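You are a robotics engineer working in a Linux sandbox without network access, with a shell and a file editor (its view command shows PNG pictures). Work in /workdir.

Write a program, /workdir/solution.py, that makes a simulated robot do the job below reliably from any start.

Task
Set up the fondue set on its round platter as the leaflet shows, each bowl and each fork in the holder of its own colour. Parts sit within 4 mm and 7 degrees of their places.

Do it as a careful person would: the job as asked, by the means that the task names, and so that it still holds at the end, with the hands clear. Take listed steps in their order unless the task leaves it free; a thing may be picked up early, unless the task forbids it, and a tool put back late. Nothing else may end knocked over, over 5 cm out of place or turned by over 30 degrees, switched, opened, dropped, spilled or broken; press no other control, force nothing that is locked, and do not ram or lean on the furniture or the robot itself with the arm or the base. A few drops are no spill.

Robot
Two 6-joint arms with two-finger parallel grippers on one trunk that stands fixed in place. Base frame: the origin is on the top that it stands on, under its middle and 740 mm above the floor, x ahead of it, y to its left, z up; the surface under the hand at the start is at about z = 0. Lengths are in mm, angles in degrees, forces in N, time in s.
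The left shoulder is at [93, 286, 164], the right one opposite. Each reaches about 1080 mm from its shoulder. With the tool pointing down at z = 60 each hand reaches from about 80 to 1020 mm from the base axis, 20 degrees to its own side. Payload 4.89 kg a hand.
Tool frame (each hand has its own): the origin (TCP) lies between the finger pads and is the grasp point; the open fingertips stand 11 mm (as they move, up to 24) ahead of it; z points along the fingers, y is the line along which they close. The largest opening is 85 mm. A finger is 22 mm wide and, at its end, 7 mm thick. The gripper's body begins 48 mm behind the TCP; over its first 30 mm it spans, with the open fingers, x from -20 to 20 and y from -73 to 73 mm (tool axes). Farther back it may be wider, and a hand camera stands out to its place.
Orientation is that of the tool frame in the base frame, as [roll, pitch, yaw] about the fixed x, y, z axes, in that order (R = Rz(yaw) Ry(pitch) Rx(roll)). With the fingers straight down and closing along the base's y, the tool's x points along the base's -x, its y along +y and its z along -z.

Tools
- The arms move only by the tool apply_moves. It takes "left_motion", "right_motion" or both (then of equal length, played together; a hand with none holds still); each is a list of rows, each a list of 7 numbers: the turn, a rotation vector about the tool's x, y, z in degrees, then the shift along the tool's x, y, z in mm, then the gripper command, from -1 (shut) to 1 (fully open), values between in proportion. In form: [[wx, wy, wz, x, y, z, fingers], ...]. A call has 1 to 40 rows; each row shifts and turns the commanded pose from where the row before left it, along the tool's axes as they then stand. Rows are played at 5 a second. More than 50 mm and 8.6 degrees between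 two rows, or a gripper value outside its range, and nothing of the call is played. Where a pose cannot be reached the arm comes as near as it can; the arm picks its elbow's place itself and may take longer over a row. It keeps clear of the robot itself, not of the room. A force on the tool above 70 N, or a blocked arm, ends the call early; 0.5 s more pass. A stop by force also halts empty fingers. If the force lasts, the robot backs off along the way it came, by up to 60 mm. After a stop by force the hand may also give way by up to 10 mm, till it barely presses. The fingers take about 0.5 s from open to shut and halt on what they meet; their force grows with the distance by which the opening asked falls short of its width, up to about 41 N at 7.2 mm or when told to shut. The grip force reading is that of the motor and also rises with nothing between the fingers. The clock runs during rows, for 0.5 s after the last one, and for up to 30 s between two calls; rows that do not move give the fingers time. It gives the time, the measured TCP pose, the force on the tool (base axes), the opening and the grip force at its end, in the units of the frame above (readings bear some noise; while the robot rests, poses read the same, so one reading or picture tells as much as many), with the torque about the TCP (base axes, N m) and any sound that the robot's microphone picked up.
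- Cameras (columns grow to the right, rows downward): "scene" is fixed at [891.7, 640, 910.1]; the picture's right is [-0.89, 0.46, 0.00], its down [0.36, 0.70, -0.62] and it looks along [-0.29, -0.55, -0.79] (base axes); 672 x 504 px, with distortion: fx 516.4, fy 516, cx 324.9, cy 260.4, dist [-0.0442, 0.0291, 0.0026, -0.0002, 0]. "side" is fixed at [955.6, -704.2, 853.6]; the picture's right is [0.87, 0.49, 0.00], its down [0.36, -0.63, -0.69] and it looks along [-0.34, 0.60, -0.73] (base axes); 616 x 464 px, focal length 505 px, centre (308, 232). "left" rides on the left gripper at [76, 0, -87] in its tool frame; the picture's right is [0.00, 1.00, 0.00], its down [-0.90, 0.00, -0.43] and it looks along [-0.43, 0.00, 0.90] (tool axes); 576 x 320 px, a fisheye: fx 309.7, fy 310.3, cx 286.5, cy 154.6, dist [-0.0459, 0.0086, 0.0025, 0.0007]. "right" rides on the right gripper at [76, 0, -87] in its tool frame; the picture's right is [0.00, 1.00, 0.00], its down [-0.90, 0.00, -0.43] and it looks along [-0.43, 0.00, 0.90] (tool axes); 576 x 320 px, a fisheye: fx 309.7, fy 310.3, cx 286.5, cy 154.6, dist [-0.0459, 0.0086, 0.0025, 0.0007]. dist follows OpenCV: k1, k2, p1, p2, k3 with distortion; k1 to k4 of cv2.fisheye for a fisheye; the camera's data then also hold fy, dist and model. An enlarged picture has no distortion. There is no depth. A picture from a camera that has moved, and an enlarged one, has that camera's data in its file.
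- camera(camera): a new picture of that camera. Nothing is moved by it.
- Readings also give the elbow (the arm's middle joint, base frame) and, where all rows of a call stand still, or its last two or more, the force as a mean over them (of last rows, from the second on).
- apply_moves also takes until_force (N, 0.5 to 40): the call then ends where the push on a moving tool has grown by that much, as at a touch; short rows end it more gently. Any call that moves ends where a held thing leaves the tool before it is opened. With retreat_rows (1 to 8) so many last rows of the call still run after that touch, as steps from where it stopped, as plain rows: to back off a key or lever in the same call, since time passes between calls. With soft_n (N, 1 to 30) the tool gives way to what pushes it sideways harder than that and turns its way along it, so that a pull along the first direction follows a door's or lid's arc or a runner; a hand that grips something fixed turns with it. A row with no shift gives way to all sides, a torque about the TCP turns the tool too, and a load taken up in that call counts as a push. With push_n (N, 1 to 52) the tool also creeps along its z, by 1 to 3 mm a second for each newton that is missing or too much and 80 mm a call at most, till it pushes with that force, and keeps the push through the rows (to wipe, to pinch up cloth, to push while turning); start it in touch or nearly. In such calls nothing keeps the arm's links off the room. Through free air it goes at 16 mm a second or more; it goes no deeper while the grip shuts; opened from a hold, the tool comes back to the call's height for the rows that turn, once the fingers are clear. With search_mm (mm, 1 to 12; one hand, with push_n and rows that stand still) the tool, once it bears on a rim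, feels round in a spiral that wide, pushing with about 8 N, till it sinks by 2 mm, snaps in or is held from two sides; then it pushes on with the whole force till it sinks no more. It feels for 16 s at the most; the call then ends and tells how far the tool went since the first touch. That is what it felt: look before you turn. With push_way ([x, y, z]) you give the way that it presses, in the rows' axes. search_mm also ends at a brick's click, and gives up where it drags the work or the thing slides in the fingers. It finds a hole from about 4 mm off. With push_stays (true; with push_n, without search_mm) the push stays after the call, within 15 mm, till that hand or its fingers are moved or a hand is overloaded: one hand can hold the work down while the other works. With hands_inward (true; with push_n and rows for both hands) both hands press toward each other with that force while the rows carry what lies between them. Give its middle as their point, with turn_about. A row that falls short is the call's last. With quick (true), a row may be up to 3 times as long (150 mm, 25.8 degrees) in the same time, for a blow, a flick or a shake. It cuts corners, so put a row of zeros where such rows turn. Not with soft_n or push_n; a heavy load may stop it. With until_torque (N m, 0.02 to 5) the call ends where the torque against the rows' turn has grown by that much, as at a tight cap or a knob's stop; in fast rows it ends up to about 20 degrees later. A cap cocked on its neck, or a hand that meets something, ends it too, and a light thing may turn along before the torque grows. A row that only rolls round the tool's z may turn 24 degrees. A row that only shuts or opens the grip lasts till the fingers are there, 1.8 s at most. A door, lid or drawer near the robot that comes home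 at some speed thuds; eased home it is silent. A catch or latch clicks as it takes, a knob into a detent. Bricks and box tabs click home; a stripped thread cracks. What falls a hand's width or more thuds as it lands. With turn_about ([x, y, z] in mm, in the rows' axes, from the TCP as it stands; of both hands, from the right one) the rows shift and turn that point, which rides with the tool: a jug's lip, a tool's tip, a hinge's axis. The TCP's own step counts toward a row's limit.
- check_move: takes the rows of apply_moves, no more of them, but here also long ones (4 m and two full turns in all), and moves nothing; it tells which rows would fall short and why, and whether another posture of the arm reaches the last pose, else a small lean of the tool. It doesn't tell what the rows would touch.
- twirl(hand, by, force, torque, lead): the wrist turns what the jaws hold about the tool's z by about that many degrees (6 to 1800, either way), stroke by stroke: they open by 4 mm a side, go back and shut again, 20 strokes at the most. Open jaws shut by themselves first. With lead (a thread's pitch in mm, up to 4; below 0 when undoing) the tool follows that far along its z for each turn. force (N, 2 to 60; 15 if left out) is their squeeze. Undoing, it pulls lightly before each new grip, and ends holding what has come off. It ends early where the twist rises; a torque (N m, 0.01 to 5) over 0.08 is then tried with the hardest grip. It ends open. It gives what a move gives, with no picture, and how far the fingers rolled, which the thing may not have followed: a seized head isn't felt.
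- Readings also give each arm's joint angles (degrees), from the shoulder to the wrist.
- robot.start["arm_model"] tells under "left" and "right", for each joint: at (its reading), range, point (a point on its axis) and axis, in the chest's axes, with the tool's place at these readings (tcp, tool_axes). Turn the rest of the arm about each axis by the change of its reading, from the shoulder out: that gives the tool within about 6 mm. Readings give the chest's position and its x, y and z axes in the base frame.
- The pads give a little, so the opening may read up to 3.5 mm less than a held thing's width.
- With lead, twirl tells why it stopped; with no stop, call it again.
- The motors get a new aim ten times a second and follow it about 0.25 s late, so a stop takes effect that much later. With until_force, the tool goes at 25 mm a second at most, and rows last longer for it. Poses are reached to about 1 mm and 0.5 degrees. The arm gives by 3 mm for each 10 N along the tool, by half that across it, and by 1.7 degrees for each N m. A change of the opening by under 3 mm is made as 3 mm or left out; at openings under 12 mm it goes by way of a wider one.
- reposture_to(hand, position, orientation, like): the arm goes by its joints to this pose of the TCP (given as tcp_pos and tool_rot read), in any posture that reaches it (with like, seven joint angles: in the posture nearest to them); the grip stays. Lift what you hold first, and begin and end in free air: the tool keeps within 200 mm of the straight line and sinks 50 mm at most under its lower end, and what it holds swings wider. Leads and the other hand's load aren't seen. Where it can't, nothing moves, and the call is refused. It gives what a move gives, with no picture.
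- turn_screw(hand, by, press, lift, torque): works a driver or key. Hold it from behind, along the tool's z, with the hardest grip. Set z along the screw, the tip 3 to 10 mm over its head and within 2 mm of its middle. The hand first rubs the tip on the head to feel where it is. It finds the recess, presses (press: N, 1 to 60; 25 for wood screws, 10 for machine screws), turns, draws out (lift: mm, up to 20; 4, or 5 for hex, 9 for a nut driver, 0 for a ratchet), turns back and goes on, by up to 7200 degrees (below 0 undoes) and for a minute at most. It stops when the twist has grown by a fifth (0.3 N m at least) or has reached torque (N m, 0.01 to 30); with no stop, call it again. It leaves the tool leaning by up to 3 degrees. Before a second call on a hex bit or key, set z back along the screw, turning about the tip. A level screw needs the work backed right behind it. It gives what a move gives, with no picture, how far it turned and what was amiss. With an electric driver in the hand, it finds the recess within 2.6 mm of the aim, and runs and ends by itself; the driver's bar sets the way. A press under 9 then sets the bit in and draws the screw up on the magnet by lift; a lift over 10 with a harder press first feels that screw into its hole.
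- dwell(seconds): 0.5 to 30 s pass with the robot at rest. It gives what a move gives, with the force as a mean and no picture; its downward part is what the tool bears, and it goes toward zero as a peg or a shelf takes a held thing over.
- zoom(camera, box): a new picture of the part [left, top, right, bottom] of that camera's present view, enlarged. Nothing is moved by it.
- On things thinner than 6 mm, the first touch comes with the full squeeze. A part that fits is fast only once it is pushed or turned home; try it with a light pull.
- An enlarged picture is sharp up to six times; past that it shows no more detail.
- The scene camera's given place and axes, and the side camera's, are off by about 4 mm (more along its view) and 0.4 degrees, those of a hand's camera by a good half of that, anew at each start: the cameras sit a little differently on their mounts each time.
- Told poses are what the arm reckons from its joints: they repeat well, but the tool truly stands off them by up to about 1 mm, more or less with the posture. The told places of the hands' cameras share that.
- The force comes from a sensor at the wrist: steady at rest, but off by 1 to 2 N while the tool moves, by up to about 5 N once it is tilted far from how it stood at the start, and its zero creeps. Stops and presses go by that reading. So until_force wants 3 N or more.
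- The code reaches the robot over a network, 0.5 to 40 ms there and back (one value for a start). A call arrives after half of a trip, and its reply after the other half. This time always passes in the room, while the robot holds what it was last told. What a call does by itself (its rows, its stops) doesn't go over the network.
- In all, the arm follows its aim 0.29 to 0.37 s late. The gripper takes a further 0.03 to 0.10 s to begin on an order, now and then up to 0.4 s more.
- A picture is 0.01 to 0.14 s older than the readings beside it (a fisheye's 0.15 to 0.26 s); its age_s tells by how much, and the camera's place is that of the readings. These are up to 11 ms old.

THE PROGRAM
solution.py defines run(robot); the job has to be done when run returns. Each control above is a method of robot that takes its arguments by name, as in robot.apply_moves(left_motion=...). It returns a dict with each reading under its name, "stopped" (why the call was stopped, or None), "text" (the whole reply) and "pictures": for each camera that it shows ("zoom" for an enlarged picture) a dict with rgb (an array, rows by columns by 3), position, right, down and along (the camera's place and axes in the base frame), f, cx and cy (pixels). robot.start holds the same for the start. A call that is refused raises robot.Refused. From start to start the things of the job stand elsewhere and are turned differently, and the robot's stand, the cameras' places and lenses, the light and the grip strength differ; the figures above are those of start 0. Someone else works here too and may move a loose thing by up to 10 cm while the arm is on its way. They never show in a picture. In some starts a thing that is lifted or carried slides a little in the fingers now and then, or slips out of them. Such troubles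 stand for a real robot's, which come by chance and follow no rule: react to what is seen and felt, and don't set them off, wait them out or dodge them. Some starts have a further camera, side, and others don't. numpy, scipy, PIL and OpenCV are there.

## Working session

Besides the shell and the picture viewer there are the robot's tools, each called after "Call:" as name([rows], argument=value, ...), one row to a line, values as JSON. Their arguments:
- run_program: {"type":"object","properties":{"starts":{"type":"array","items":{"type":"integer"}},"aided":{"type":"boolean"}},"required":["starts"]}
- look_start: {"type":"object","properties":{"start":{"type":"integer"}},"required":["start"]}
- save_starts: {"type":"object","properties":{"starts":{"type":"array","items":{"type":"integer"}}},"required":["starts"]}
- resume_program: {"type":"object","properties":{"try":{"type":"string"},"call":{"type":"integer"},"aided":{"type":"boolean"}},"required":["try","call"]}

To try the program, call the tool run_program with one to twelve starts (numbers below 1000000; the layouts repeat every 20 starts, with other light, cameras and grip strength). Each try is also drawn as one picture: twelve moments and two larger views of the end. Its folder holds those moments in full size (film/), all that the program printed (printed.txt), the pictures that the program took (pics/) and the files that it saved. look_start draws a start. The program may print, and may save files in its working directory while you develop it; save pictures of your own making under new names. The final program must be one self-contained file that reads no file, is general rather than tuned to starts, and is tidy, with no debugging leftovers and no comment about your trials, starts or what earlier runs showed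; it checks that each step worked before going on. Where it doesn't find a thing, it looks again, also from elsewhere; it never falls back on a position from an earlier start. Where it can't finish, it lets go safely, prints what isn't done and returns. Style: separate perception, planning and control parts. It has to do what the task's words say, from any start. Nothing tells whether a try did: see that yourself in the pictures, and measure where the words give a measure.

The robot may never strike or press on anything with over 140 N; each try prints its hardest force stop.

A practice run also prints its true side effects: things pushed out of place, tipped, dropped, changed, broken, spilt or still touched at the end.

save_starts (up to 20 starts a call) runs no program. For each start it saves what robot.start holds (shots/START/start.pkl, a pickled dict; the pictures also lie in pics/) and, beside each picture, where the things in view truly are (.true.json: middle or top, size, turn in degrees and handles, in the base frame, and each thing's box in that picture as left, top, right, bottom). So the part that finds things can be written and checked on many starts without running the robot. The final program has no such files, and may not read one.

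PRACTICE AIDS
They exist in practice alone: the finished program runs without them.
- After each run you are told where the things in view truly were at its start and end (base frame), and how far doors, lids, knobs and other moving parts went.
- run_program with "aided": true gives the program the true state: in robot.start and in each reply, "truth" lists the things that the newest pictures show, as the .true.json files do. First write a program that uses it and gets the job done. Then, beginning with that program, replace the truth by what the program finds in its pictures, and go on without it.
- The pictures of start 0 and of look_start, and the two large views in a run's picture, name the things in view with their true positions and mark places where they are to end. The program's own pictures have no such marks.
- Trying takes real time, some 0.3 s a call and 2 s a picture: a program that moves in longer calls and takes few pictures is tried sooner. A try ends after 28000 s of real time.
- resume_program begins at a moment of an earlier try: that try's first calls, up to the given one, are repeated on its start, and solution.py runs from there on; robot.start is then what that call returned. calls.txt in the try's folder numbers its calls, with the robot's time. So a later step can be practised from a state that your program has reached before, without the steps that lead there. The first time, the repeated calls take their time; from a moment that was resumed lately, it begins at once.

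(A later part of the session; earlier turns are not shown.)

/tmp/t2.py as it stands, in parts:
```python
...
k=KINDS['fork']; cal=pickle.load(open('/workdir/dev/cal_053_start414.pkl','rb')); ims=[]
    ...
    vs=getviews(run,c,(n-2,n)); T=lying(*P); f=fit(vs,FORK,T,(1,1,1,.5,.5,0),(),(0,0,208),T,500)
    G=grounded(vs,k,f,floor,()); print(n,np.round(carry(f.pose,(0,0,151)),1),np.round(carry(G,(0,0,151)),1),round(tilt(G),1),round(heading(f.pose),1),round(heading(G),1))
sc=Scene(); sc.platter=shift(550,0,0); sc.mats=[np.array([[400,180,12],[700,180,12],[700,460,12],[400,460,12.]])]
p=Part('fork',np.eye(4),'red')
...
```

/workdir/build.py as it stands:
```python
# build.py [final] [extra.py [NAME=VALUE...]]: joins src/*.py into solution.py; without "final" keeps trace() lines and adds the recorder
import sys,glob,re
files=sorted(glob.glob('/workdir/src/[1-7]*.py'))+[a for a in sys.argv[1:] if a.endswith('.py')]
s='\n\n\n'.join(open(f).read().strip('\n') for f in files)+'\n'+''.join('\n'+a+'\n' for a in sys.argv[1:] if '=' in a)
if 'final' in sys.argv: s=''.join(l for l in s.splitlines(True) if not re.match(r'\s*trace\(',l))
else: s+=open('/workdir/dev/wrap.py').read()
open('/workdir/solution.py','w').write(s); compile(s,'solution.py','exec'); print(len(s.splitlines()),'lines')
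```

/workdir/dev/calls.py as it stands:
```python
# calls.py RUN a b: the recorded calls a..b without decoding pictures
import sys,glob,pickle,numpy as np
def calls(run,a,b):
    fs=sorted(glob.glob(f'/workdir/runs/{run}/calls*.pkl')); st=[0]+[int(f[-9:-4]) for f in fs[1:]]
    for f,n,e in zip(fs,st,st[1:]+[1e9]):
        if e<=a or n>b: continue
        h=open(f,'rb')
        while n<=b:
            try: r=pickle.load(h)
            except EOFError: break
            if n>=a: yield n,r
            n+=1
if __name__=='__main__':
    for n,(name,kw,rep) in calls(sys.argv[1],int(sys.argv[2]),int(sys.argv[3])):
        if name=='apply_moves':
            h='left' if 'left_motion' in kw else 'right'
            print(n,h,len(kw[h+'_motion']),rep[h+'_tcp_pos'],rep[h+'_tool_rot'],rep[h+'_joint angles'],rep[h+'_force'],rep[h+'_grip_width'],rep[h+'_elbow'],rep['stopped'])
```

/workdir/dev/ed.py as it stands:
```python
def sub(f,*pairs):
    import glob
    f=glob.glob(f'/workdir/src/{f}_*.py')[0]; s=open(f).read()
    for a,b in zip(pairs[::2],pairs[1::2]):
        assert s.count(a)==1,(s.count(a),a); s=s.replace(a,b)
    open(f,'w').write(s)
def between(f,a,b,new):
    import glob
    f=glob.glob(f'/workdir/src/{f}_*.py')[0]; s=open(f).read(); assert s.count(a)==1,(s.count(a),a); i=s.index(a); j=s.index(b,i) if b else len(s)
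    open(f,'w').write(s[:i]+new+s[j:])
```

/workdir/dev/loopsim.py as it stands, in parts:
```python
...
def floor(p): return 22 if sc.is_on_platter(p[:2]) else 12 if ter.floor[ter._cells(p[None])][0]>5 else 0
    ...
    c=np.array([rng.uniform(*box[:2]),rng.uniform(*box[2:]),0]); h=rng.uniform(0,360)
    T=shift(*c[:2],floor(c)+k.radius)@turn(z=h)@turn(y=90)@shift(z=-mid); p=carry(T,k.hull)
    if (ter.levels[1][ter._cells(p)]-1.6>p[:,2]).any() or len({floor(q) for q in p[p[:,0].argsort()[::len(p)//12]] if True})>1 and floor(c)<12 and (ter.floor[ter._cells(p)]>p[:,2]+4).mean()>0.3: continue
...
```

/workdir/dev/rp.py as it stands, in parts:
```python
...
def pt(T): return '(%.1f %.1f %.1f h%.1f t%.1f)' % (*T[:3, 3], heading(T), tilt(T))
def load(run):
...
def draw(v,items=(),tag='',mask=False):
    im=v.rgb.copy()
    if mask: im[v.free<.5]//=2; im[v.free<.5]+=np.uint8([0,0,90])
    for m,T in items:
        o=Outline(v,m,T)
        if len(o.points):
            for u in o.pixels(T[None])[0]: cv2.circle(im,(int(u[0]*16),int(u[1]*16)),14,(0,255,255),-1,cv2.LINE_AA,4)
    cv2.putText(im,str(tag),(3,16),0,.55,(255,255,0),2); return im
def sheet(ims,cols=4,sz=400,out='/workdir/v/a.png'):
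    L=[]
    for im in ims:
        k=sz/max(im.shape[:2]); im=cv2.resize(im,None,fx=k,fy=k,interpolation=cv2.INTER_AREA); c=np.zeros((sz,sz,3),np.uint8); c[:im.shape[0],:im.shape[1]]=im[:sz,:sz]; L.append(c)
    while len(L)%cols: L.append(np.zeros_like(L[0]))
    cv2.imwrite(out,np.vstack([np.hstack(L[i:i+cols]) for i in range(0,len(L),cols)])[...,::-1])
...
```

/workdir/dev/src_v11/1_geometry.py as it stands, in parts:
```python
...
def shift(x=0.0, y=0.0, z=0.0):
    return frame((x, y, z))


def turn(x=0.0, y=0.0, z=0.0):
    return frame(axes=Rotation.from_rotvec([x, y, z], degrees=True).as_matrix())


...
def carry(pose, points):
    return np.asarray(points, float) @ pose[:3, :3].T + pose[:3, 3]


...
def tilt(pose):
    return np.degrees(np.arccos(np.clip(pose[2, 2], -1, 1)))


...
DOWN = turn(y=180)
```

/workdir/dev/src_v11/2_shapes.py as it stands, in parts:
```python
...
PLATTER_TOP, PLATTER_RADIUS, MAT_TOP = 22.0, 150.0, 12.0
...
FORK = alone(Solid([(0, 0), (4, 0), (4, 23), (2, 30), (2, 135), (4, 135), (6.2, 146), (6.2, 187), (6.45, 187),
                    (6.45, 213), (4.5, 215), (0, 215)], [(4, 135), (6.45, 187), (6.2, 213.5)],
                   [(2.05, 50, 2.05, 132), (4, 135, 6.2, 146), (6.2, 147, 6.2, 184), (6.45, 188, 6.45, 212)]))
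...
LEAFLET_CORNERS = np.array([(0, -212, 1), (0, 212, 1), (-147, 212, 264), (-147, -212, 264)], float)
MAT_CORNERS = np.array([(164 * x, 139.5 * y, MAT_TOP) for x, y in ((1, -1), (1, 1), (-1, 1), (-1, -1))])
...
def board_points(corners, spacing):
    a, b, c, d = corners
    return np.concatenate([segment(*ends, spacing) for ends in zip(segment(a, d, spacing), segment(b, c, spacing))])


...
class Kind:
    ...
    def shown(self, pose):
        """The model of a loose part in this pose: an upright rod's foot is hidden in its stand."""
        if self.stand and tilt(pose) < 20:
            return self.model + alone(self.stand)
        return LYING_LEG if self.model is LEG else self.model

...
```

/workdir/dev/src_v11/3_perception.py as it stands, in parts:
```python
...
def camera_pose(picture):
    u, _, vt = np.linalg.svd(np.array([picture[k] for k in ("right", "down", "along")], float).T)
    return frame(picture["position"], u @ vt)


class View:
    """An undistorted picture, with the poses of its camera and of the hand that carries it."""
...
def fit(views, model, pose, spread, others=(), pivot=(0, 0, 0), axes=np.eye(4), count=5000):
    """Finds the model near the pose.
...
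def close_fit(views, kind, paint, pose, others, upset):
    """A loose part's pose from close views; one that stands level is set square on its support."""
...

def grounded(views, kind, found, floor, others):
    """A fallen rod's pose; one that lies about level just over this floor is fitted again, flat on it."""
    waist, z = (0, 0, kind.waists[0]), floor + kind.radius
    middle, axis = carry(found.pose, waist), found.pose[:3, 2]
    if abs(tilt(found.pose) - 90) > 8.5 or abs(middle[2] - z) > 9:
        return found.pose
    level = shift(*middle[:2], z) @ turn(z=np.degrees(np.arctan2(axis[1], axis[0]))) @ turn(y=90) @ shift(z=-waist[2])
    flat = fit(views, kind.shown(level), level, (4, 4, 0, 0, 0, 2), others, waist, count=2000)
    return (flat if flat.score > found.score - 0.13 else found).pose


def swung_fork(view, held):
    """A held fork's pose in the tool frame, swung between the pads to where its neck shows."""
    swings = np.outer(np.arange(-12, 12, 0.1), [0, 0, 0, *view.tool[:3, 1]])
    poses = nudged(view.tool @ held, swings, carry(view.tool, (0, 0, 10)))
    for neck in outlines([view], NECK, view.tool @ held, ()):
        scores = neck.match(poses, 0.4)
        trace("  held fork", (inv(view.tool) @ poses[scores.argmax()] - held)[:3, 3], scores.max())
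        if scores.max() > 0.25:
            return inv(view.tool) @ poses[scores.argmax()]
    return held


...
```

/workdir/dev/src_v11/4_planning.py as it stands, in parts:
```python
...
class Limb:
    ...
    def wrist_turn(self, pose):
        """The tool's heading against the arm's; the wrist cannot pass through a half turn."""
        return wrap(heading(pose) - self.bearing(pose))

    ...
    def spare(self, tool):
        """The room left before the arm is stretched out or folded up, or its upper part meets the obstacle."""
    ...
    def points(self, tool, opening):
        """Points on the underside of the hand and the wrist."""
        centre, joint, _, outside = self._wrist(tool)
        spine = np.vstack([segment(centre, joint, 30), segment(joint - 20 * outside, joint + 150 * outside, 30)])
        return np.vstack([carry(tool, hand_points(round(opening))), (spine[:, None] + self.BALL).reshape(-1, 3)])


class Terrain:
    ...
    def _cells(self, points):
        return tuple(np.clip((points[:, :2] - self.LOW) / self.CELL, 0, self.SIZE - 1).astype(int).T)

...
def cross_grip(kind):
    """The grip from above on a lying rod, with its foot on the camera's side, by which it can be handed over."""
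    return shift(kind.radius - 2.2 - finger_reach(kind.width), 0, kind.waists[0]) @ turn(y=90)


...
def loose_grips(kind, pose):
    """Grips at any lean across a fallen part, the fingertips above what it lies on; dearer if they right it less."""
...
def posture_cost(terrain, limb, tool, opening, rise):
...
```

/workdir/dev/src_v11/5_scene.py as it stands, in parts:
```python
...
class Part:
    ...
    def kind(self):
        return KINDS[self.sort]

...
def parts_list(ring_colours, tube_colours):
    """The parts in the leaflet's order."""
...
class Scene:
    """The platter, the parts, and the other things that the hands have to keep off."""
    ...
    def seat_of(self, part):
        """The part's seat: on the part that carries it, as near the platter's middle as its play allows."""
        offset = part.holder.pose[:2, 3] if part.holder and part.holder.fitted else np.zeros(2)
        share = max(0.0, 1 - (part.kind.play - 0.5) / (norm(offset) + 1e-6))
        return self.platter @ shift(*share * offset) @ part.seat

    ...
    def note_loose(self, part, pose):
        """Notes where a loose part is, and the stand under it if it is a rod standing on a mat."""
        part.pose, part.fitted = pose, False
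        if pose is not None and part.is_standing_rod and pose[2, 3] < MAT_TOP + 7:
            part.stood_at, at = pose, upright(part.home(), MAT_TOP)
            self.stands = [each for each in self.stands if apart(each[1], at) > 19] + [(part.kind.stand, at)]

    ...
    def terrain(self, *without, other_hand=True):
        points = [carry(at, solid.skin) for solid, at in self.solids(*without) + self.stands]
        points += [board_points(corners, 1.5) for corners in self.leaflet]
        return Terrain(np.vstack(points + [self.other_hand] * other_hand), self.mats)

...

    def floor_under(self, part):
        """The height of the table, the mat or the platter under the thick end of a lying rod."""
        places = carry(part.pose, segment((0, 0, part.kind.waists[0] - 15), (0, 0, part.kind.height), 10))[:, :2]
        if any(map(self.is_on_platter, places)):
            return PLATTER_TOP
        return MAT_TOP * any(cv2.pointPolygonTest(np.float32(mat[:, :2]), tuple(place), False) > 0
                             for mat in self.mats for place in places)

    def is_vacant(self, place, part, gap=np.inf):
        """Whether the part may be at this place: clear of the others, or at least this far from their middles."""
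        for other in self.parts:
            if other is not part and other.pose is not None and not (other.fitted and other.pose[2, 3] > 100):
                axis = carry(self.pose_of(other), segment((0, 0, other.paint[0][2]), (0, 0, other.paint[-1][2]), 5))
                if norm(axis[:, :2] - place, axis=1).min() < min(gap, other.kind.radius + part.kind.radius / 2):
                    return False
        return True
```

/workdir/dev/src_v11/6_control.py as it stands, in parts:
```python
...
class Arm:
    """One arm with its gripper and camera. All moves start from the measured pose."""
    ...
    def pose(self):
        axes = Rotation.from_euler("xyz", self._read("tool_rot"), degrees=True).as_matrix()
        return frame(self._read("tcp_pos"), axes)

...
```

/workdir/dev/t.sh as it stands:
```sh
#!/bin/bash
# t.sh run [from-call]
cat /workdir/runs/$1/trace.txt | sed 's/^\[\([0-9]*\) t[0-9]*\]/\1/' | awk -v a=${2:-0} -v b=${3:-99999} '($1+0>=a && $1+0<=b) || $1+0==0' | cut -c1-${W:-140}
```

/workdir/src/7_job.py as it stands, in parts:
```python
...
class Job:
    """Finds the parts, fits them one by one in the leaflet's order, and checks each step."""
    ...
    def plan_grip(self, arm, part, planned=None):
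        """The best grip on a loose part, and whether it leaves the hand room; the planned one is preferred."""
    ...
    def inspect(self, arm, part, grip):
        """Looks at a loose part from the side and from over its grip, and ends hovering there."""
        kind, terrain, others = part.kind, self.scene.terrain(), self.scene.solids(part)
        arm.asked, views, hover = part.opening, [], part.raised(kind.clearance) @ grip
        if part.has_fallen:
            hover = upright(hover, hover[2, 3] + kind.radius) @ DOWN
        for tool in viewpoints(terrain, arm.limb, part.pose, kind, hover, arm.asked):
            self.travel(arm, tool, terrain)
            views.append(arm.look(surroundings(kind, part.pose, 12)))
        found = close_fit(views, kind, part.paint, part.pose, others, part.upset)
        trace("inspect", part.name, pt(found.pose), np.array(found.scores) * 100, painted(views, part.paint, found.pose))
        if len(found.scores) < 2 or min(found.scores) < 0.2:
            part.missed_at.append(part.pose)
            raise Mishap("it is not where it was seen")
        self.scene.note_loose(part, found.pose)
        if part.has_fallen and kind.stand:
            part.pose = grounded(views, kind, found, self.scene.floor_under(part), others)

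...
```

View /workdir/v/a.png

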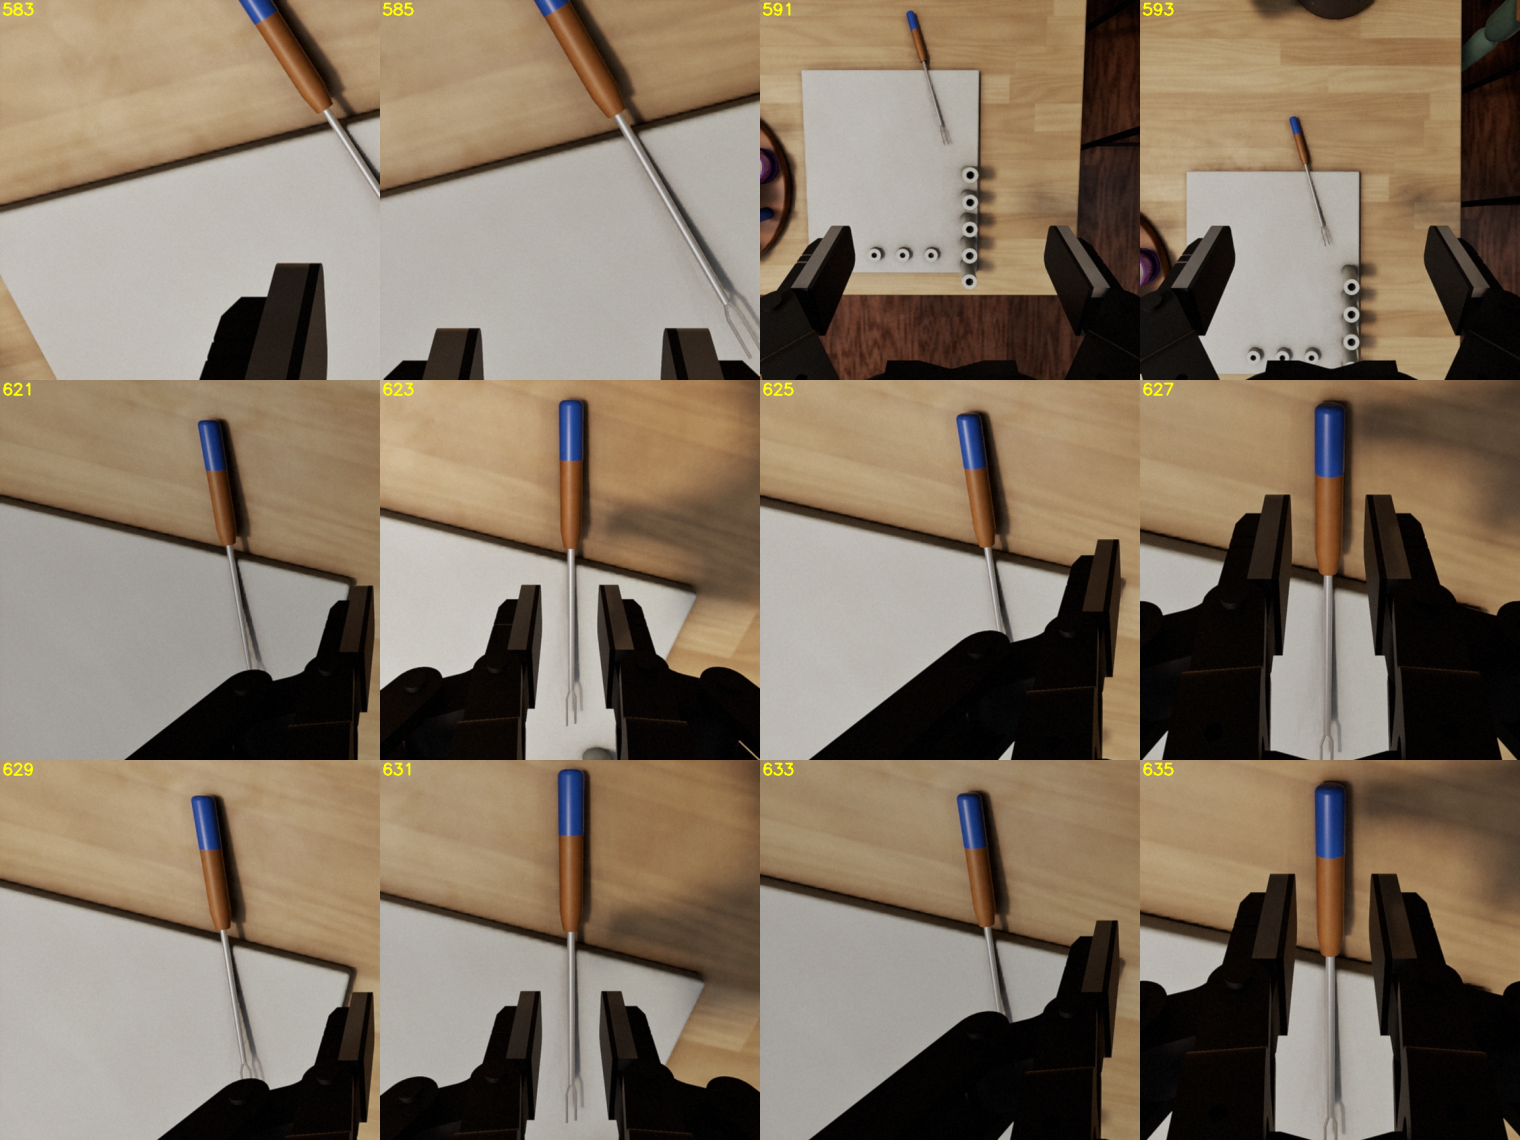

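```bash
cd /workdir; python3 build.py >/dev/null; cat > dev/fv.py <<'E'
# fv.py: views from a final run's saved pictures (uncalibrated), and a scene with all but one fork fitted
import json
exec(open('/workdir/dev/rp.py').read())
_s=pickle.load(open('/workdir/shots/0/start.pkl','rb'))
class R: start=_s
_M=Arm(R,'left').mount
def fview(run,n,opening):
    j=json.load(open(f'/workdir/runs/{run}/pics/{n}_zoom.json')); j['rgb']=cv2.imread(f'/workdir/runs/{run}/pics/{n}_zoom.png')[...,::-1].copy()
    return View(j,camera_pose(j)@inv(_M),_M,opening,(200,200,200))
def scene(px=570,py=2):
    job=Job(R); sc=job.scene; sc.platter=shift(px,py)
    sc.parts=parts_list(['red','yellow','green','blue','purple'],['green','blue','purple','red','yellow'])
    sc.parts[-5:]=sorted(sc.parts[-5:],key=lambda p:sc.seat_of(p)[1,3])
    sc.leaflet=[carry(shift(354.6,-196.2)@turn(z=1.6),LEAFLET_CORNERS)]
    sc.mats=[carry(shift(550,y),MAT_CORNERS) for y in (320,-310)]
    for a in job.arms: a.limb.obstacle=board_points(sc.leaflet[0],15)
    for p,x in zip(sc.parts[14:],(542.5,619.6,694.6,657,581)): sc.note_loose(p,shift(x,442,11.6)@turn(y=5))
    for p in sc.parts[:18]: p.pose,p.fitted=p.seat,True
    return job,sc,sc.parts[18]
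E
cat > /tmp/w.py <<'E'
exec(open('/workdir/dev/fv.py').read())
job,sc,part=scene(); k=part.kind; arm=job.arms[0]; ims=[]
print(MAT_CORNERS, k.spots, cross_grip(k))
T=shift(505,413,22)@turn(z=195)@turn(y=94)
for ns in ((621,623),(625,627),(629,631),(633,635)):
    vs=[fview('061_start608',n,21) for n in ns]
    f=fit(vs,FORK,T,(25,25,25,9,9,0),(),(0,0,180),T,30000); f=close_fit(vs,k,part.paint,f.pose,(),True); T=f.pose
    part.pose=f.pose; fl=sc.floor_under(part); G=grounded(vs,k,f,fl,())
    print(ns,pt(f.pose),np.round(f.scores,2),'waist',np.round(carry(f.pose,(0,0,151)),1),'cap',np.round(carry(f.pose,(0,0,204)),1),'floor',fl,'->',np.round(carry(G,(0,0,151)),1))
    ims+=[draw(v,[(FORK,G)],n) for v,n in zip(vs,ns)]
    part.pose=G; g,room=job.plan_grip(arm,part); print('  room',room,np.array_equal(g,cross_grip(k)))
    src=sc.terrain(part)
    for g,c in [(cross_grip(k),0)]+loose_grips(k,G)[::3][:14]:
        tool=G@g; print('    ',pt(tool@DOWN),'c %.0f spare %.0f twist %.0f posture %.0f'%(c,arm.limb.spare(tool),arm.limb.wrist_turn(tool),posture_cost(src,arm.limb,tool,21,80))) if ns[0]==621 else 0
sheet(ims,4,380)
E
python3 /tmp/w.py 2>&1 | tail -50
```

```text
[[ 164.  -139.5   12. ]
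 [ 164.   139.5   12. ]
 [-164.   139.5   12. ]
 [-164.  -139.5   12. ]] (0, 15, 30, 45, 60, 75, 90, 105, 120, 135, 150, 165, 180, 195, 210, 225, 240, 255, 270, 285, 300, 315, 330, 345) [[  0.     0.     1.   -20.34]
 [  0.     1.     0.     0.  ]
 [ -1.     0.     0.   151.  ]
 [  0.     0.     0.     1.  ]]
(621, 623) (505.2 409.3 19.0 h-164.5 t94.7) [0.32 0.39] waist [360.2 369.1   6.7] cap [309.3 354.9   2.4] floor 0.0 -> [359.7 369.    6.4]
grip blue fork (357.5 368.4 27.8 h15.6 t10.0) 104.88
  room True False
     (359.7 369.0 26.8 h-164.4 t0.0) c 0 spare -7 twist -155 posture inf
     (366.5 370.9 28.8 h-164.4 t40.0) c 116 spare 168 twist -155 posture inf
     (362.6 369.8 29.6 h-164.4 t30.0) c 111 spare 126 twist -155 posture inf
     (358.7 368.7 29.8 h-164.4 t20.0) c 108 spare 81 twist -155 posture inf
     (357.5 368.4 27.8 h-164.4 t10.0) c 99 spare 36 twist -155 posture inf
     (359.7 369.0 26.6 h-164.4 t0.0) c 86 spare -7 twist -155 posture inf
     (362.0 369.6 27.8 h-164.4 t10.0) c 99 spare -51 twist -155 posture inf
     (360.8 369.3 29.8 h-164.4 t20.0) c 108 spare -96 twist -155 posture inf
     (356.9 368.2 29.6 h-164.4 t30.0) c 111 spare -144 twist -155 posture inf
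     (353.0 367.1 28.8 h-164.4 t40.0) c 116 spare -175 twist -154 posture inf
     (349.4 366.1 27.2 h-164.4 t50.0) c 122 spare -152 twist -154 posture inf
     (353.0 367.1 28.8 h15.6 t40.0) c 116 spare -175 twist 26 posture inf
     (356.9 368.2 29.6 h15.6 t30.0) c 111 spare -144 twist 25 posture inf
     (360.8 369.3 29.8 h15.6 t20.0) c 108 spare -96 twist 25 posture inf
     (362.0 369.6 27.8 h15.6 t10.0) c 99 spare -51 twist 25 posture inf
(625, 627) (506.6 410.0 22.8 h-164.4 t95.9) [0.37 0.41] waist [362.  369.5   7.2] cap [311.2 355.3   1.7] floor 0.0 -> [362.  369.6   6.4]
grip blue fork (359.8 368.9 27.8 h15.7 t10.0) 104.88
  room True False
(629, 631) (503.3 412.9 25.3 h-163.2 t99.0) [0.28 0.3 ] waist [360.6 369.7   1.7] cap [310.5 354.5  -6.6] floor 0.0 -> [360.6 369.7   1.7]
grip blue fork (364.2 370.9 21.4 h16.8 t11.0) 1091.45
  room False False
(633, 635) (503.5 413.2 31.4 h-163.2 t98.6) [0.36 0.36] waist [360.6 369.8   8.8] cap [310.5 354.6   0.9] floor 0.0 -> [360.6 369.8   8.8]
grip blue fork (364.4 371.1 28.6 h16.8 t11.4) 92.63
  room True False
```

```bash
cd /workdir; sed -n 160,190p src/2_shapes.py; sed -n 232,243p src/2_shapes.py; sed -n 24,60p dev/loopsim.py; sed -n 540,552p runs/061_start608/calls.txt | tr '\n' ';'
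```

```text
    width: what the fingers close on; tips: the height on it that they reach down to;
    depth: how far it enters its holder while it is held; play: its room there to each side;
    fall: how far it sinks on when it is let go; rims: radii of the circles on its top;
    period: its symmetry (0 if round); wall: the radius of the wall that the fingers pinch
    (0 if they go across it); spots: the angles at which it may be held; firm: whether its
    holder can bear being felt over for the hole; slack: how far above its reckoned seat it
    may stop and count as home; waists: the heights at which it is taken when it has fallen;
    flank: the colour that it then shows, if that is another.
    For rods only: stand: what it stands in at first; bar: the stretch (z0, z1) that has its
    colour; lean: how far it is leant against its holder before it is let go; slant: the
    most that it may stand aslant there.
    """
    model: list
    paint: list
    width: float
    tips: float
    depth: float
    play: float
    fall: float = 0.0
    rims: tuple = ()
    period: float = 0.0
    wall: float = 0.0
    spots: tuple = tuple(range(0, 360, 15))
    firm: bool = False
    slack: float = 2.5
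    waists: tuple = ()
    flank: str = ""
    stand: Solid = None
    bar: tuple = ()
    lean: float = 0.0
    slant: float = 2.5
    "leg": Kind(LEG, [("dark", 2, z) for z in (25, 45, 65, 80)], 14, 42, 11, 0.5,
                waists=(22, 12, 46, 70, 80), stand=post(11, 12), bar=(11, 81)),
    "trivet": Kind(TRIVET, [("dark", 63, 9), ("dark", 70, 9)], 15, 1.5, 11, 0.6, rims=(74, 59),
                   period=120, wall=66.5, spots=tuple(range(30, 360, 60))),
    "bowl": Kind(BOWL, [(None, 26.4, 35)], 55, 16, 6, 1.0, rims=(27.9, 24.9), waists=(27.5,)),
    "pan": Kind(PAN, [("orange", 72, 72)], 4, 38, 5, 1.4, rims=(74, 70.2), period=180, wall=72.1,
                spots=tuple(side + angle for side in (0, 180) for angle in range(-45, 46, 15))),
    "guard": Kind(GUARD, [("grey", 50, 10), ("grey", 68, 10)], 3, 11.5, 7, 1.3, rims=(38.7, 76.5), wall=38.7),
    "fork": Kind(FORK, [(None, 2, 195), (None, 2, 208)], 13, 172, 60, 1.5, slack=16,
                 waists=(151, 176, 204), stand=post(11, 70), bar=(187, 215), lean=2.4, slant=6.1),
}

    if (ter.levels[1][ter._cells(p)]-1.6>p[:,2]).any() or len({floor(q) for q in p[p[:,0].argsort()[::len(p)//12]] if True})>1 and floor(c)<12 and (ter.floor[ter._cells(p)]>p[:,2]+4).mean()>0.3: continue
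    n+=1; story=[]; part.pose=T; t0=time.time()
    for step in range(4):
        arm=job.arm_for(part) if hasattr(job,'arm_for') else min(job.arms,key=lambda arm:norm(carry(part.pose,(0,0,k.tips))[:2]-arm.limb.base))
        try: g,room=job.plan_grip(arm,part)
        except Mishap: story.append(arm.side[0]+':REACH'); break
        if not room: story.append(arm.side[0]+(':shove' if choose_shove(ter,arm.limb,k,part.pose) else ':WEDGED')); break
        if np.array_equal(g,cross_grip(k)): story.append(arm.side[0]+':cross'); break
        pose,tool,cost=choose_rest(ter,arm.limb,k,open_places(ter,arm.limb,k,sc.mats),inv(g))
        story.append(arm.side[0]+":lay(%d t%d %s)"%(cost,tilt(part.pose@g@DOWN),pt(pose))); part.pose=pose
    res[' '.join(s.split('(')[0][2:] for s in story)]+=1
    if story[-1][2:]!='cross' or len(story)>2 or '-v' in sys.argv: print(c[:2].round(),int(h),story,round(time.time()-t0,1),flush=True)
print(res)
540 1066.0 s apply_moves;541 1066.0 s zoom;542 1068.1 s apply_moves;543 1068.1 s zoom;544 1070.9 s apply_moves;545 1071.0 s zoom;546 1073.0 s apply_moves;547 1073.0 s zoom;548 1075.1 s apply_moves;549 1075.1 s zoom;550 1078.0 s apply_moves;551 1078.0 s zoom;552 1078.9 s apply_moves;
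```

```bash
cd /workdir; python3 - <<'E'
exec(open('/workdir/dev/ed.py').read())
sub(2,"""colour; lean: how far it is leant against its holder before it is let go; slant: the
    most that it may stand aslant there.""","""colour; balance: the height of its centre of mass; lean: how far it is leant against its
    holder before it is let go; slant: the most that it may stand aslant there.""",
"    bar: tuple = ()\n","    bar: tuple = ()\n    balance: float = 0.0\n",
"bar=(11, 81)),","bar=(11, 81), balance=46),",
"bar=(187, 215), lean=2.4","bar=(187, 215), balance=160, lean=2.4")
between(3,"def grounded(views","def swung_fork",'''def resting(kind, pose, floor):
    """The pose in which a rod comes to rest at this place and in this direction; floor gives heights under points."""
    middle, axis = carry(pose, (0, 0, kind.balance)), pose[:3, 2]
    place = shift(*middle[:2]) @ turn(z=np.degrees(np.arctan2(axis[1], axis[0])))
    poses = [place @ turn(y=90 + slope) @ shift(z=-kind.balance) for slope in np.arange(-12, 12.1, 0.5)]
    rises = [max(floor(carry(each, kind.hull * (0, 0, 1))) - carry(each, kind.hull)[:, 2]) for each in poses]
    return shift(z=min(rises)) @ poses[np.argmin(rises)]


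def grounded(views, kind, found, floor, others):
    """A fallen rod's pose. Its depth shows poorly, so it is set on the floor unless it clearly rests on more."""
    pivot, rest = (0, 0, kind.balance), resting(kind, found.pose, floor)
    if carry(found.pose, pivot)[2] > carry(rest, pivot)[2] + 7 or abs(tilt(found.pose) - tilt(rest)) > 11:
        return found.pose
    again = fit(views, kind.shown(rest), rest, (5, 5, 0, 0, 0, 2), others, pivot, count=3000)
    return resting(kind, again.pose, floor) if again.score > found.score - 0.15 else found.pose


''')
between(5,"    def floor_under(self","    def is_vacant(self",'''    def floor(self, points):
        """The height of the table, a mat or the platter under each of these points."""
        heights = PLATTER_TOP * (norm(points[:, :2] - self.platter[:2, 3], axis=1) < PLATTER_RADIUS)
        for mat in self.mats:
            shares = (points - mat[0])[:, :2] @ inv(mat[[1, 3], :2] - mat[0, :2])
            heights = np.maximum(heights, MAT_TOP * (np.abs(shares - 0.5).max(1) < 0.5))
        return heights

''')
sub(7,"self.scene.floor_under(part), others","self.scene.floor, others")
s=open('/tmp/w.py').read()
s=s.replace("fl=sc.floor_under(part); G=grounded(vs,k,f,fl,())","fl=0; G=grounded(vs,k,f,sc.floor,()); print(pt(G))").replace("if ns[0]==621 else 0","if ns[0]==0 else 0").replace("print(MAT_CORNERS, k.spots, cross_grip(k))","")
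open('/tmp/w.py','w').write(s)
s=open('/tmp/t2.py').read()
s=s[:s.index("sc=Scene()")].replace("grounded(vs,k,f,floor,())","grounded(vs,k,f,lambda p:np.full(len(p),floor),())")
open('/tmp/t2.py','w').write(s)
E
python3 build.py; python3 /tmp/w.py 2>&1 | tail -30; cp v/a.png v/b.png; python3 /tmp/t2.py
```

```text
2175 lines
(504.3 411.6 23.2 h-164.4 t94.5)
(621, 623) (505.2 409.3 19.0 h-164.5 t94.7) [0.32 0.39] waist [360.2 369.1   6.7] cap [309.3 354.9   2.4] floor 0 -> [359.4 371.1  11.3]
grip blue fork (361.2 371.6 31.4 h15.6 t5.5) 91.93
  room True False
(503.2 410.9 23.2 h-164.5 t94.5)
(625, 627) (506.6 410.0 22.8 h-164.4 t95.9) [0.37 0.41] waist [362.  369.5   7.2] cap [311.2 355.3   1.7] floor 0 -> [358.1 370.7  11.3]
grip blue fork (360.0 371.3 31.4 h15.5 t5.5) 91.95
  room True False
(507.3 412.2 23.3 h-164.6 t94.5)
(629, 631) (503.3 412.9 25.3 h-163.2 t99.0) [0.28 0.3 ] waist [360.6 369.7   1.7] cap [310.5 354.5  -6.6] floor 0 -> [362.2 372.1  11.4]
grip blue fork (364.1 372.6 31.5 h15.4 t5.5) 91.93
  room True False
(503.0 411.5 23.2 h-164.2 t94.5)
(633, 635) (503.5 413.2 31.4 h-163.2 t98.6) [0.36 0.36] waist [360.6 369.8   8.8] cap [310.5 354.6   0.9] floor 0 -> [358.1 370.6  11.3]
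grip blue fork (360.0 371.2 31.4 h15.8 t5.5) 91.96
  room True False
486 [455.7 283.8  13.8] [455.4 281.9  18.2] 89.5 -157.8 -157.3
490 [455.2 281.6  11.3] [455.1 281.7  18.2] 89.5 -158.0 -157.9
535 [595.6 272.9  12.4] [593.  271.9  18.2] 89.5 -20.3 -20.3
343 [554.2 164.3   7.1] [554.8 164.1   6.2] 89.5 175.8 175.9
402 [552.3 164.8   9. ] [551.4 165.    6.2] 89.5 175.2 175.6
38 [441.2 308.1  21. ] [440.1 308.5  18.2] 89.5 161.3 161.5
87 [477.7 314.1  22.7] [477.4 314.1  18.2] 89.5 141.9 142.3
137 [477.8 313.3  22. ] [477.  313.2  18.2] 89.5 142.6 142.0
```

View /workdir/v/b.png

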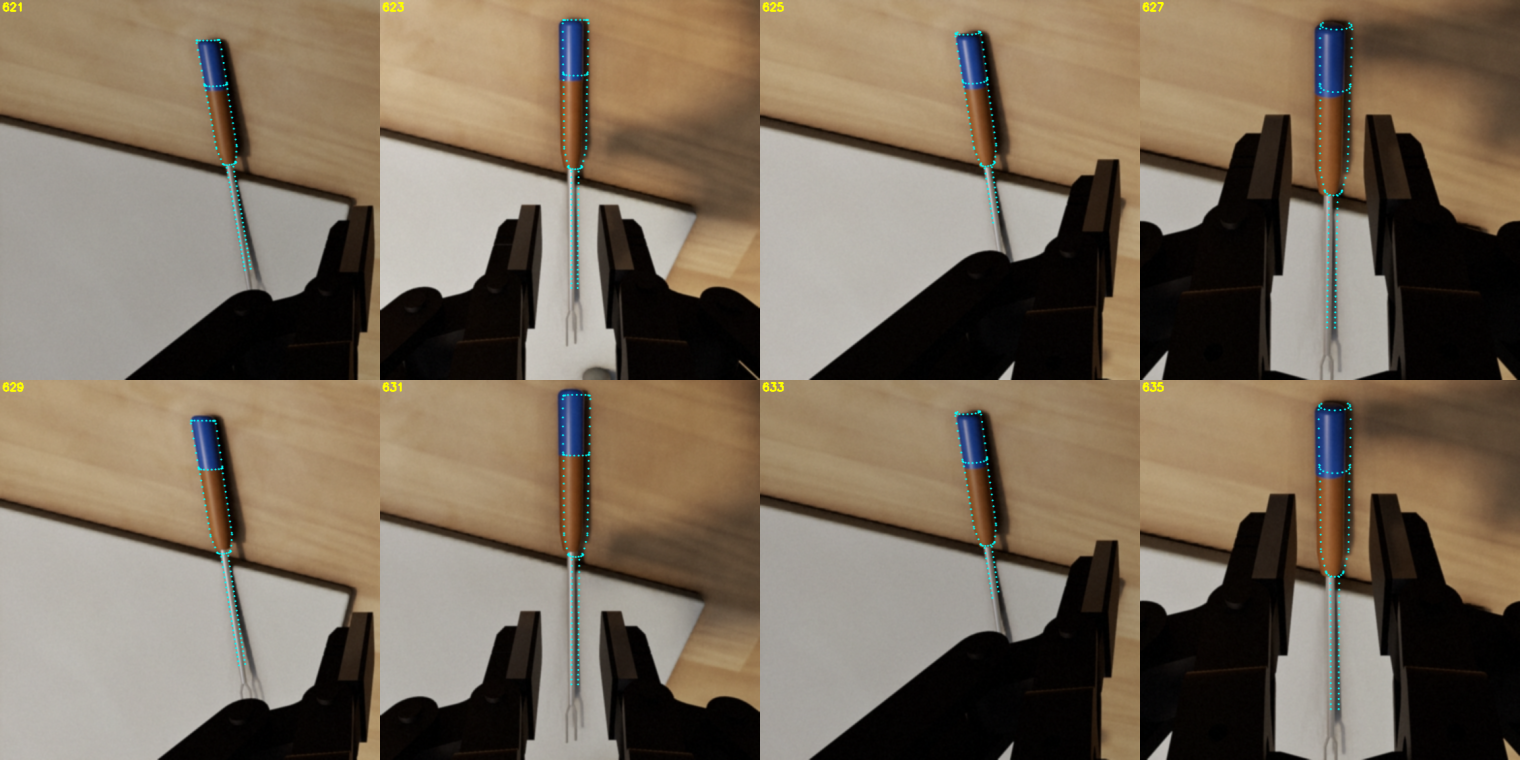

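```bash
cd /workdir; python3 - <<'E'
s=open('dev/loopsim.py').read()
a=s.index("    T=shift(*c[:2],floor(c)"); b=s.index("    n+=1; story")
s=s[:a]+"""    T=resting(k,shift(*c[:2])@turn(z=h)@turn(y=90)@shift(z=-mid),sc.floor); p=carry(T,k.hull)
    if (ter.levels[1][ter._cells(p)]-1.6>p[:,2]).any() or (sc.floor(p)>p[:,2]+3).mean()>0.03: continue
"""+s[b:]
open('dev/loopsim.py','w').write(s)
E
(timeout 280 python3 dev/loopsim.py fork 40 1 "(250,470,170,520)" > /tmp/l1.txt 2>&1 &) ; timeout 280 python3 dev/loopsim.py fork 40 2 "(380,720,150,560)" > /tmp/l2.txt 2>&1; sleep 5; cut -c1-200 /tmp/l1.txt /tmp/l2.txt
```

```text
[(593, 268, 12, 0), (571, 247, 12, 0), (571, 309, 12, 0), (550, 289, 12, 0), (528, 268, 12, 0), (506, 247, 12, 0)]
[362. 349.] 271 ['l:shove'] 1.4
[(593, 268, 12, 0), (571, 247, 12, 0), (571, 309, 12, 0), (550, 289, 12, 0), (528, 268, 12, 0), (506, 247, 12, 0)]
Counter({'cross': 28, 'lay cross': 12})
```

```bash
cd /workdir; sleep 20; cut -c1-200 /tmp/l1.txt; timeout 200 python3 dev/loopsim.py leg 16 3 "(380,720,150,560)" 2>&1 | cut -c1-200 | tail -6; python3 build.py dev/res.py RUN=None DONE=19 "PL=(570,2,-1)" "LOOSE=['blue fork']" "UPSET=['blue fork']"
```

```text
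[(593, 268, 12, 0), (571, 247, 12, 0), (571, 309, 12, 0), (550, 289, 12, 0), (528, 268, 12, 0), (506, 247, 12, 0)]
[362. 349.] 271 ['l:shove'] 1.4
[379. 464.] 261 ['l:shove'] 1.1
Counter({'lay cross': 24, 'cross': 14, 'shove': 2})
[(528, 289, 12, 7), (447, 524, 0, 0), (416, 524, 0, 0), (386, 524, 0, 0), (550, 289, 12, 19), (506, 289, 12, 19)]
[592. 399.] 349 ['l:WEDGED'] 2.2
Counter({'cross': 11, 'lay cross': 4, 'WEDGED': 1})
2216 lines
```

Call:
resume_program(try="061_start608", call=540)

```text
start 608: the program ran to its end; ended at 1386 s after 151 calls; force stops 1, the hardest at 70 N; side effects: none; picture: runs/062_start608/film.png
truly, at the start (base frame, mm): fondue platter middle [570.0, 2.0, 41.0], turned 89.0 degrees; burner cup middle [423.0, -208.0, 29.0], turned 90.0 degrees; fuel gel tin middle [510.0, -205.0, 23.0], turned 90.0 degrees; burner crown middle [718.0, -459.0, 16.0], turned 120.0 degrees; trivet leg middle [680.0, 292.0, 59.0], turned 90.0 degrees; trivet leg middle [680.0, 338.0, 59.0], turned 90.0 degrees; trivet leg middle [680.0, 384.0, 59.0], turned 90.0 degrees; trivet ring middle [633.0, -255.0, 17.0], turned 90.0 degrees; fondue pan middle [475.0, -365.0, 48.0], turned 135.0 degrees; splash guard middle [465.0, 355.0, 25.0], turned 90.0 degrees; sauce bowl middle [507.0, 214.0, 30.0], turned 90.0 degrees; fondue fork middle [629.0, 442.0, 119.0], turned 90.0 degrees; sauce bowl middle [592.0, 334.0, 30.0], turned -161.0 degrees; fondue fork middle [553.0, 442.0, 119.0], turned 90.0 degrees; sauce bowl middle [680.0, 214.0, 30.0], turned 90.0 degrees; fondue fork middle [705.0, 442.0, 119.0], turned 90.0 degrees
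truly, at the end (base frame, mm): fondue platter middle [570.0, 2.0, 41.0], turned 89.0 degrees; burner cup middle [570.0, 3.0, 39.0], turned 104.0 degrees; fuel gel tin middle [571.0, 3.0, 37.0], turned 31.0 degrees; burner crown middle [570.0, 3.0, 58.0], turned -121.0 degrees; trivet leg middle [502.0, 3.0, 69.0], turned 107.0 degrees; trivet leg middle [603.0, -57.0, 69.0], turned -17.0 degrees; trivet leg middle [605.0, 61.0, 69.0], turned -76.0 degrees; trivet ring middle [568.0, 3.0, 109.0], turned 89.0 degrees; fondue pan middle [570.0, 4.0, 144.0], turned -91.0 degrees; splash guard middle [571.0, 4.0, 186.0], turned 57.0 degrees; sauce bowl middle [452.0, 5.0, 40.0], turned 104.0 degrees; fondue fork middle [459.0, -70.0, 129.0], turned 37.0 degrees; sauce bowl middle [532.0, -109.0, 40.0], turned 105.0 degrees; fondue fork middle [599.0, -122.0, 129.0], turned 48.0 degrees; sauce bowl middle [664.0, -69.0, 40.0], turned 69.0 degrees; fondue fork middle [700.0, 6.0, 130.0], turned 59.0 degrees
The fondue set is complete.
calls 151 sim 1386.4 cpu 136
```

```bash
cd /workdir; W=170 bash dev/t.sh 062_start608 | tail -50; python3 dev/calls.py 062_start608 0 151 | grep -v "None$" | cut -c1-330
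```

```text
77   board (552.4 320.2 0.0 h-0.0 t0.0) 0.42
77   board (361.2 -213.4 -0.0 h0.0 t0.0) 0.39
77   spot blue fork 2 (419.8 223.2 23.8 h80.0 t94.6) 0.33 1.0
77   spot blue fork 2 (420.1 223.5 20.8 h80.0 t93.7) 0.33 1.0
77   there? purple fork 0.17 2
77   spot purple fork 1 (473.9 76.9 19.7 h142.8 t4.4) 0.37 0.77
77   there? green fork 0.27 2
77   there? red fork 0.37 1
77   there? yellow fork 0.36 2
77   there? guard 0.36 4
77   there? purple bowl 0.34 3
77   there? blue bowl 0.28 3
77   there? green bowl 0.32 3
77   there? yellow bowl 0.57 3
77   there? red bowl 0.25 6
79 grip blue fork (446.8 373.1 31.5 h80.0 t3.9) 1005.91
83 inspect blue fork (416.8 226.4 11.9 h80.1 t89.7) [48.6 42.7] 0.99
83 grip blue fork (443.8 372.2 38.5 h80.5 t0.5) 0.53
86 at grip False [ 0.2 -0.2  0. ]
87   confirm (0.3 -0.6 -0.7 h-0.0 t0.2) 0.25 0.98
90 lifted 12.4
91 presented (638.4 122.2 104.9 h-27.2 t0.0) [620.3 131.5 255.7]
91 grip blue fork (636.4 120.1 301.7 h47.8 t10.0) 9.68
95 inspect blue fork (634.5 118.1 101.5 h-27.2 t1.3) [49.2 41.5] 0.99
95 grip blue fork (635.5 119.6 298.4 h47.8 t8.7) 13.68
97 at grip False [-0.3 -0.2  0.5]
98   confirm (-0.3 1.2 0.8 h0.0 t0.2) 0.28 0.87
102 seat (607.8 120.1 218.4 h40.6 t9.8) 0.0
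105   platter (569.8 1.7 -2.6 h-0.5 t0.0) [38.5 37.4]
108     gap True [-1.7 -0.9 -0.3]
112     walls [ 0.   1.4 -0. ] [-0.1 -2.5  0. ] [-1.   1.  -1.5] [-0.2  0.1  0. ] 12.4
119   platter (570.1 1.4 -3.1 h-0.4 t0.0) [39.5 39.9]
119   verify (2.0 0.2 0.1 h0.1 t5.9) 0.6 0.98
149 stock (572.8 2.9 -3.1 h-1.1 t0.0) 0.26
149   board (546.8 -309.9 -0.0 h0.0 t0.0) 0.56
149   board (552.8 318.7 -0.0 h-0.0 t0.0) 0.4
149   board (358.4 -217.2 0.0 h-0.3 t0.0) 0.46
149   there? blue fork 0.28 5
149   there? purple fork 0.24 4
149   there? green fork 0.22 4
149   spot green fork 1 (700.5 -0.7 19.0 h-1.1 t3.8) 0.22 0.87
149   spot green fork 1 (701.8 -0.9 22.7 h-1.1 t3.9) 0.24 0.89
149   there? red fork 0.27 4
149   there? yellow fork 0.31 4
149   there? guard 0.29 6
149   there? purple bowl 0.36 7
149   there? blue bowl 0.37 5
149   there? green bowl 0.33 5
149   there? yellow bowl 0.33 7
149   there? red bowl 0.35 4
47 left 14 [442.8, 363.3, 38.5] [179.9, -20.1, 80.0] [0.7, 7.1, 0.0, 139.2, 149.7, 109.8, -99.8] [0.8, -1.4, 1.4] 12.4 [112.1, 411.9, 586.0] stopped in row 12 (left hand): the force on the tool passed its limit at 70 N (the readings are from after the stop); the commanded pose is now the measured one
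108 right 22 [606.3, 118.7, 215.5] [-180.0, 9.8, -139.4] [34.2, 33.0, 0.0, 69.2, 112.0, 88.9, -6.4] [0.3, -0.1, 0.6] 12.4 [247.9, -284.0, 520.0] stopped in row 14 (right hand): the force on the tool changed by as much as was asked; the commanded pose now lies on the row's line, as far along as the tool got
114 right 8 [599.6, 126.9, 215.6] [-177.1, 9.6, -138.7] [36.0, 33.5, 0.0, 68.5, 111.9, 92.0, -5.2] [1.1, -1.4, 0.8] 12.4 [246.1, -276.3, 518.1] stopped in row 6 (right hand): the force on the tool changed by as much as was asked; the commanded pose now lies on the row's line, as far along as the tool got
```

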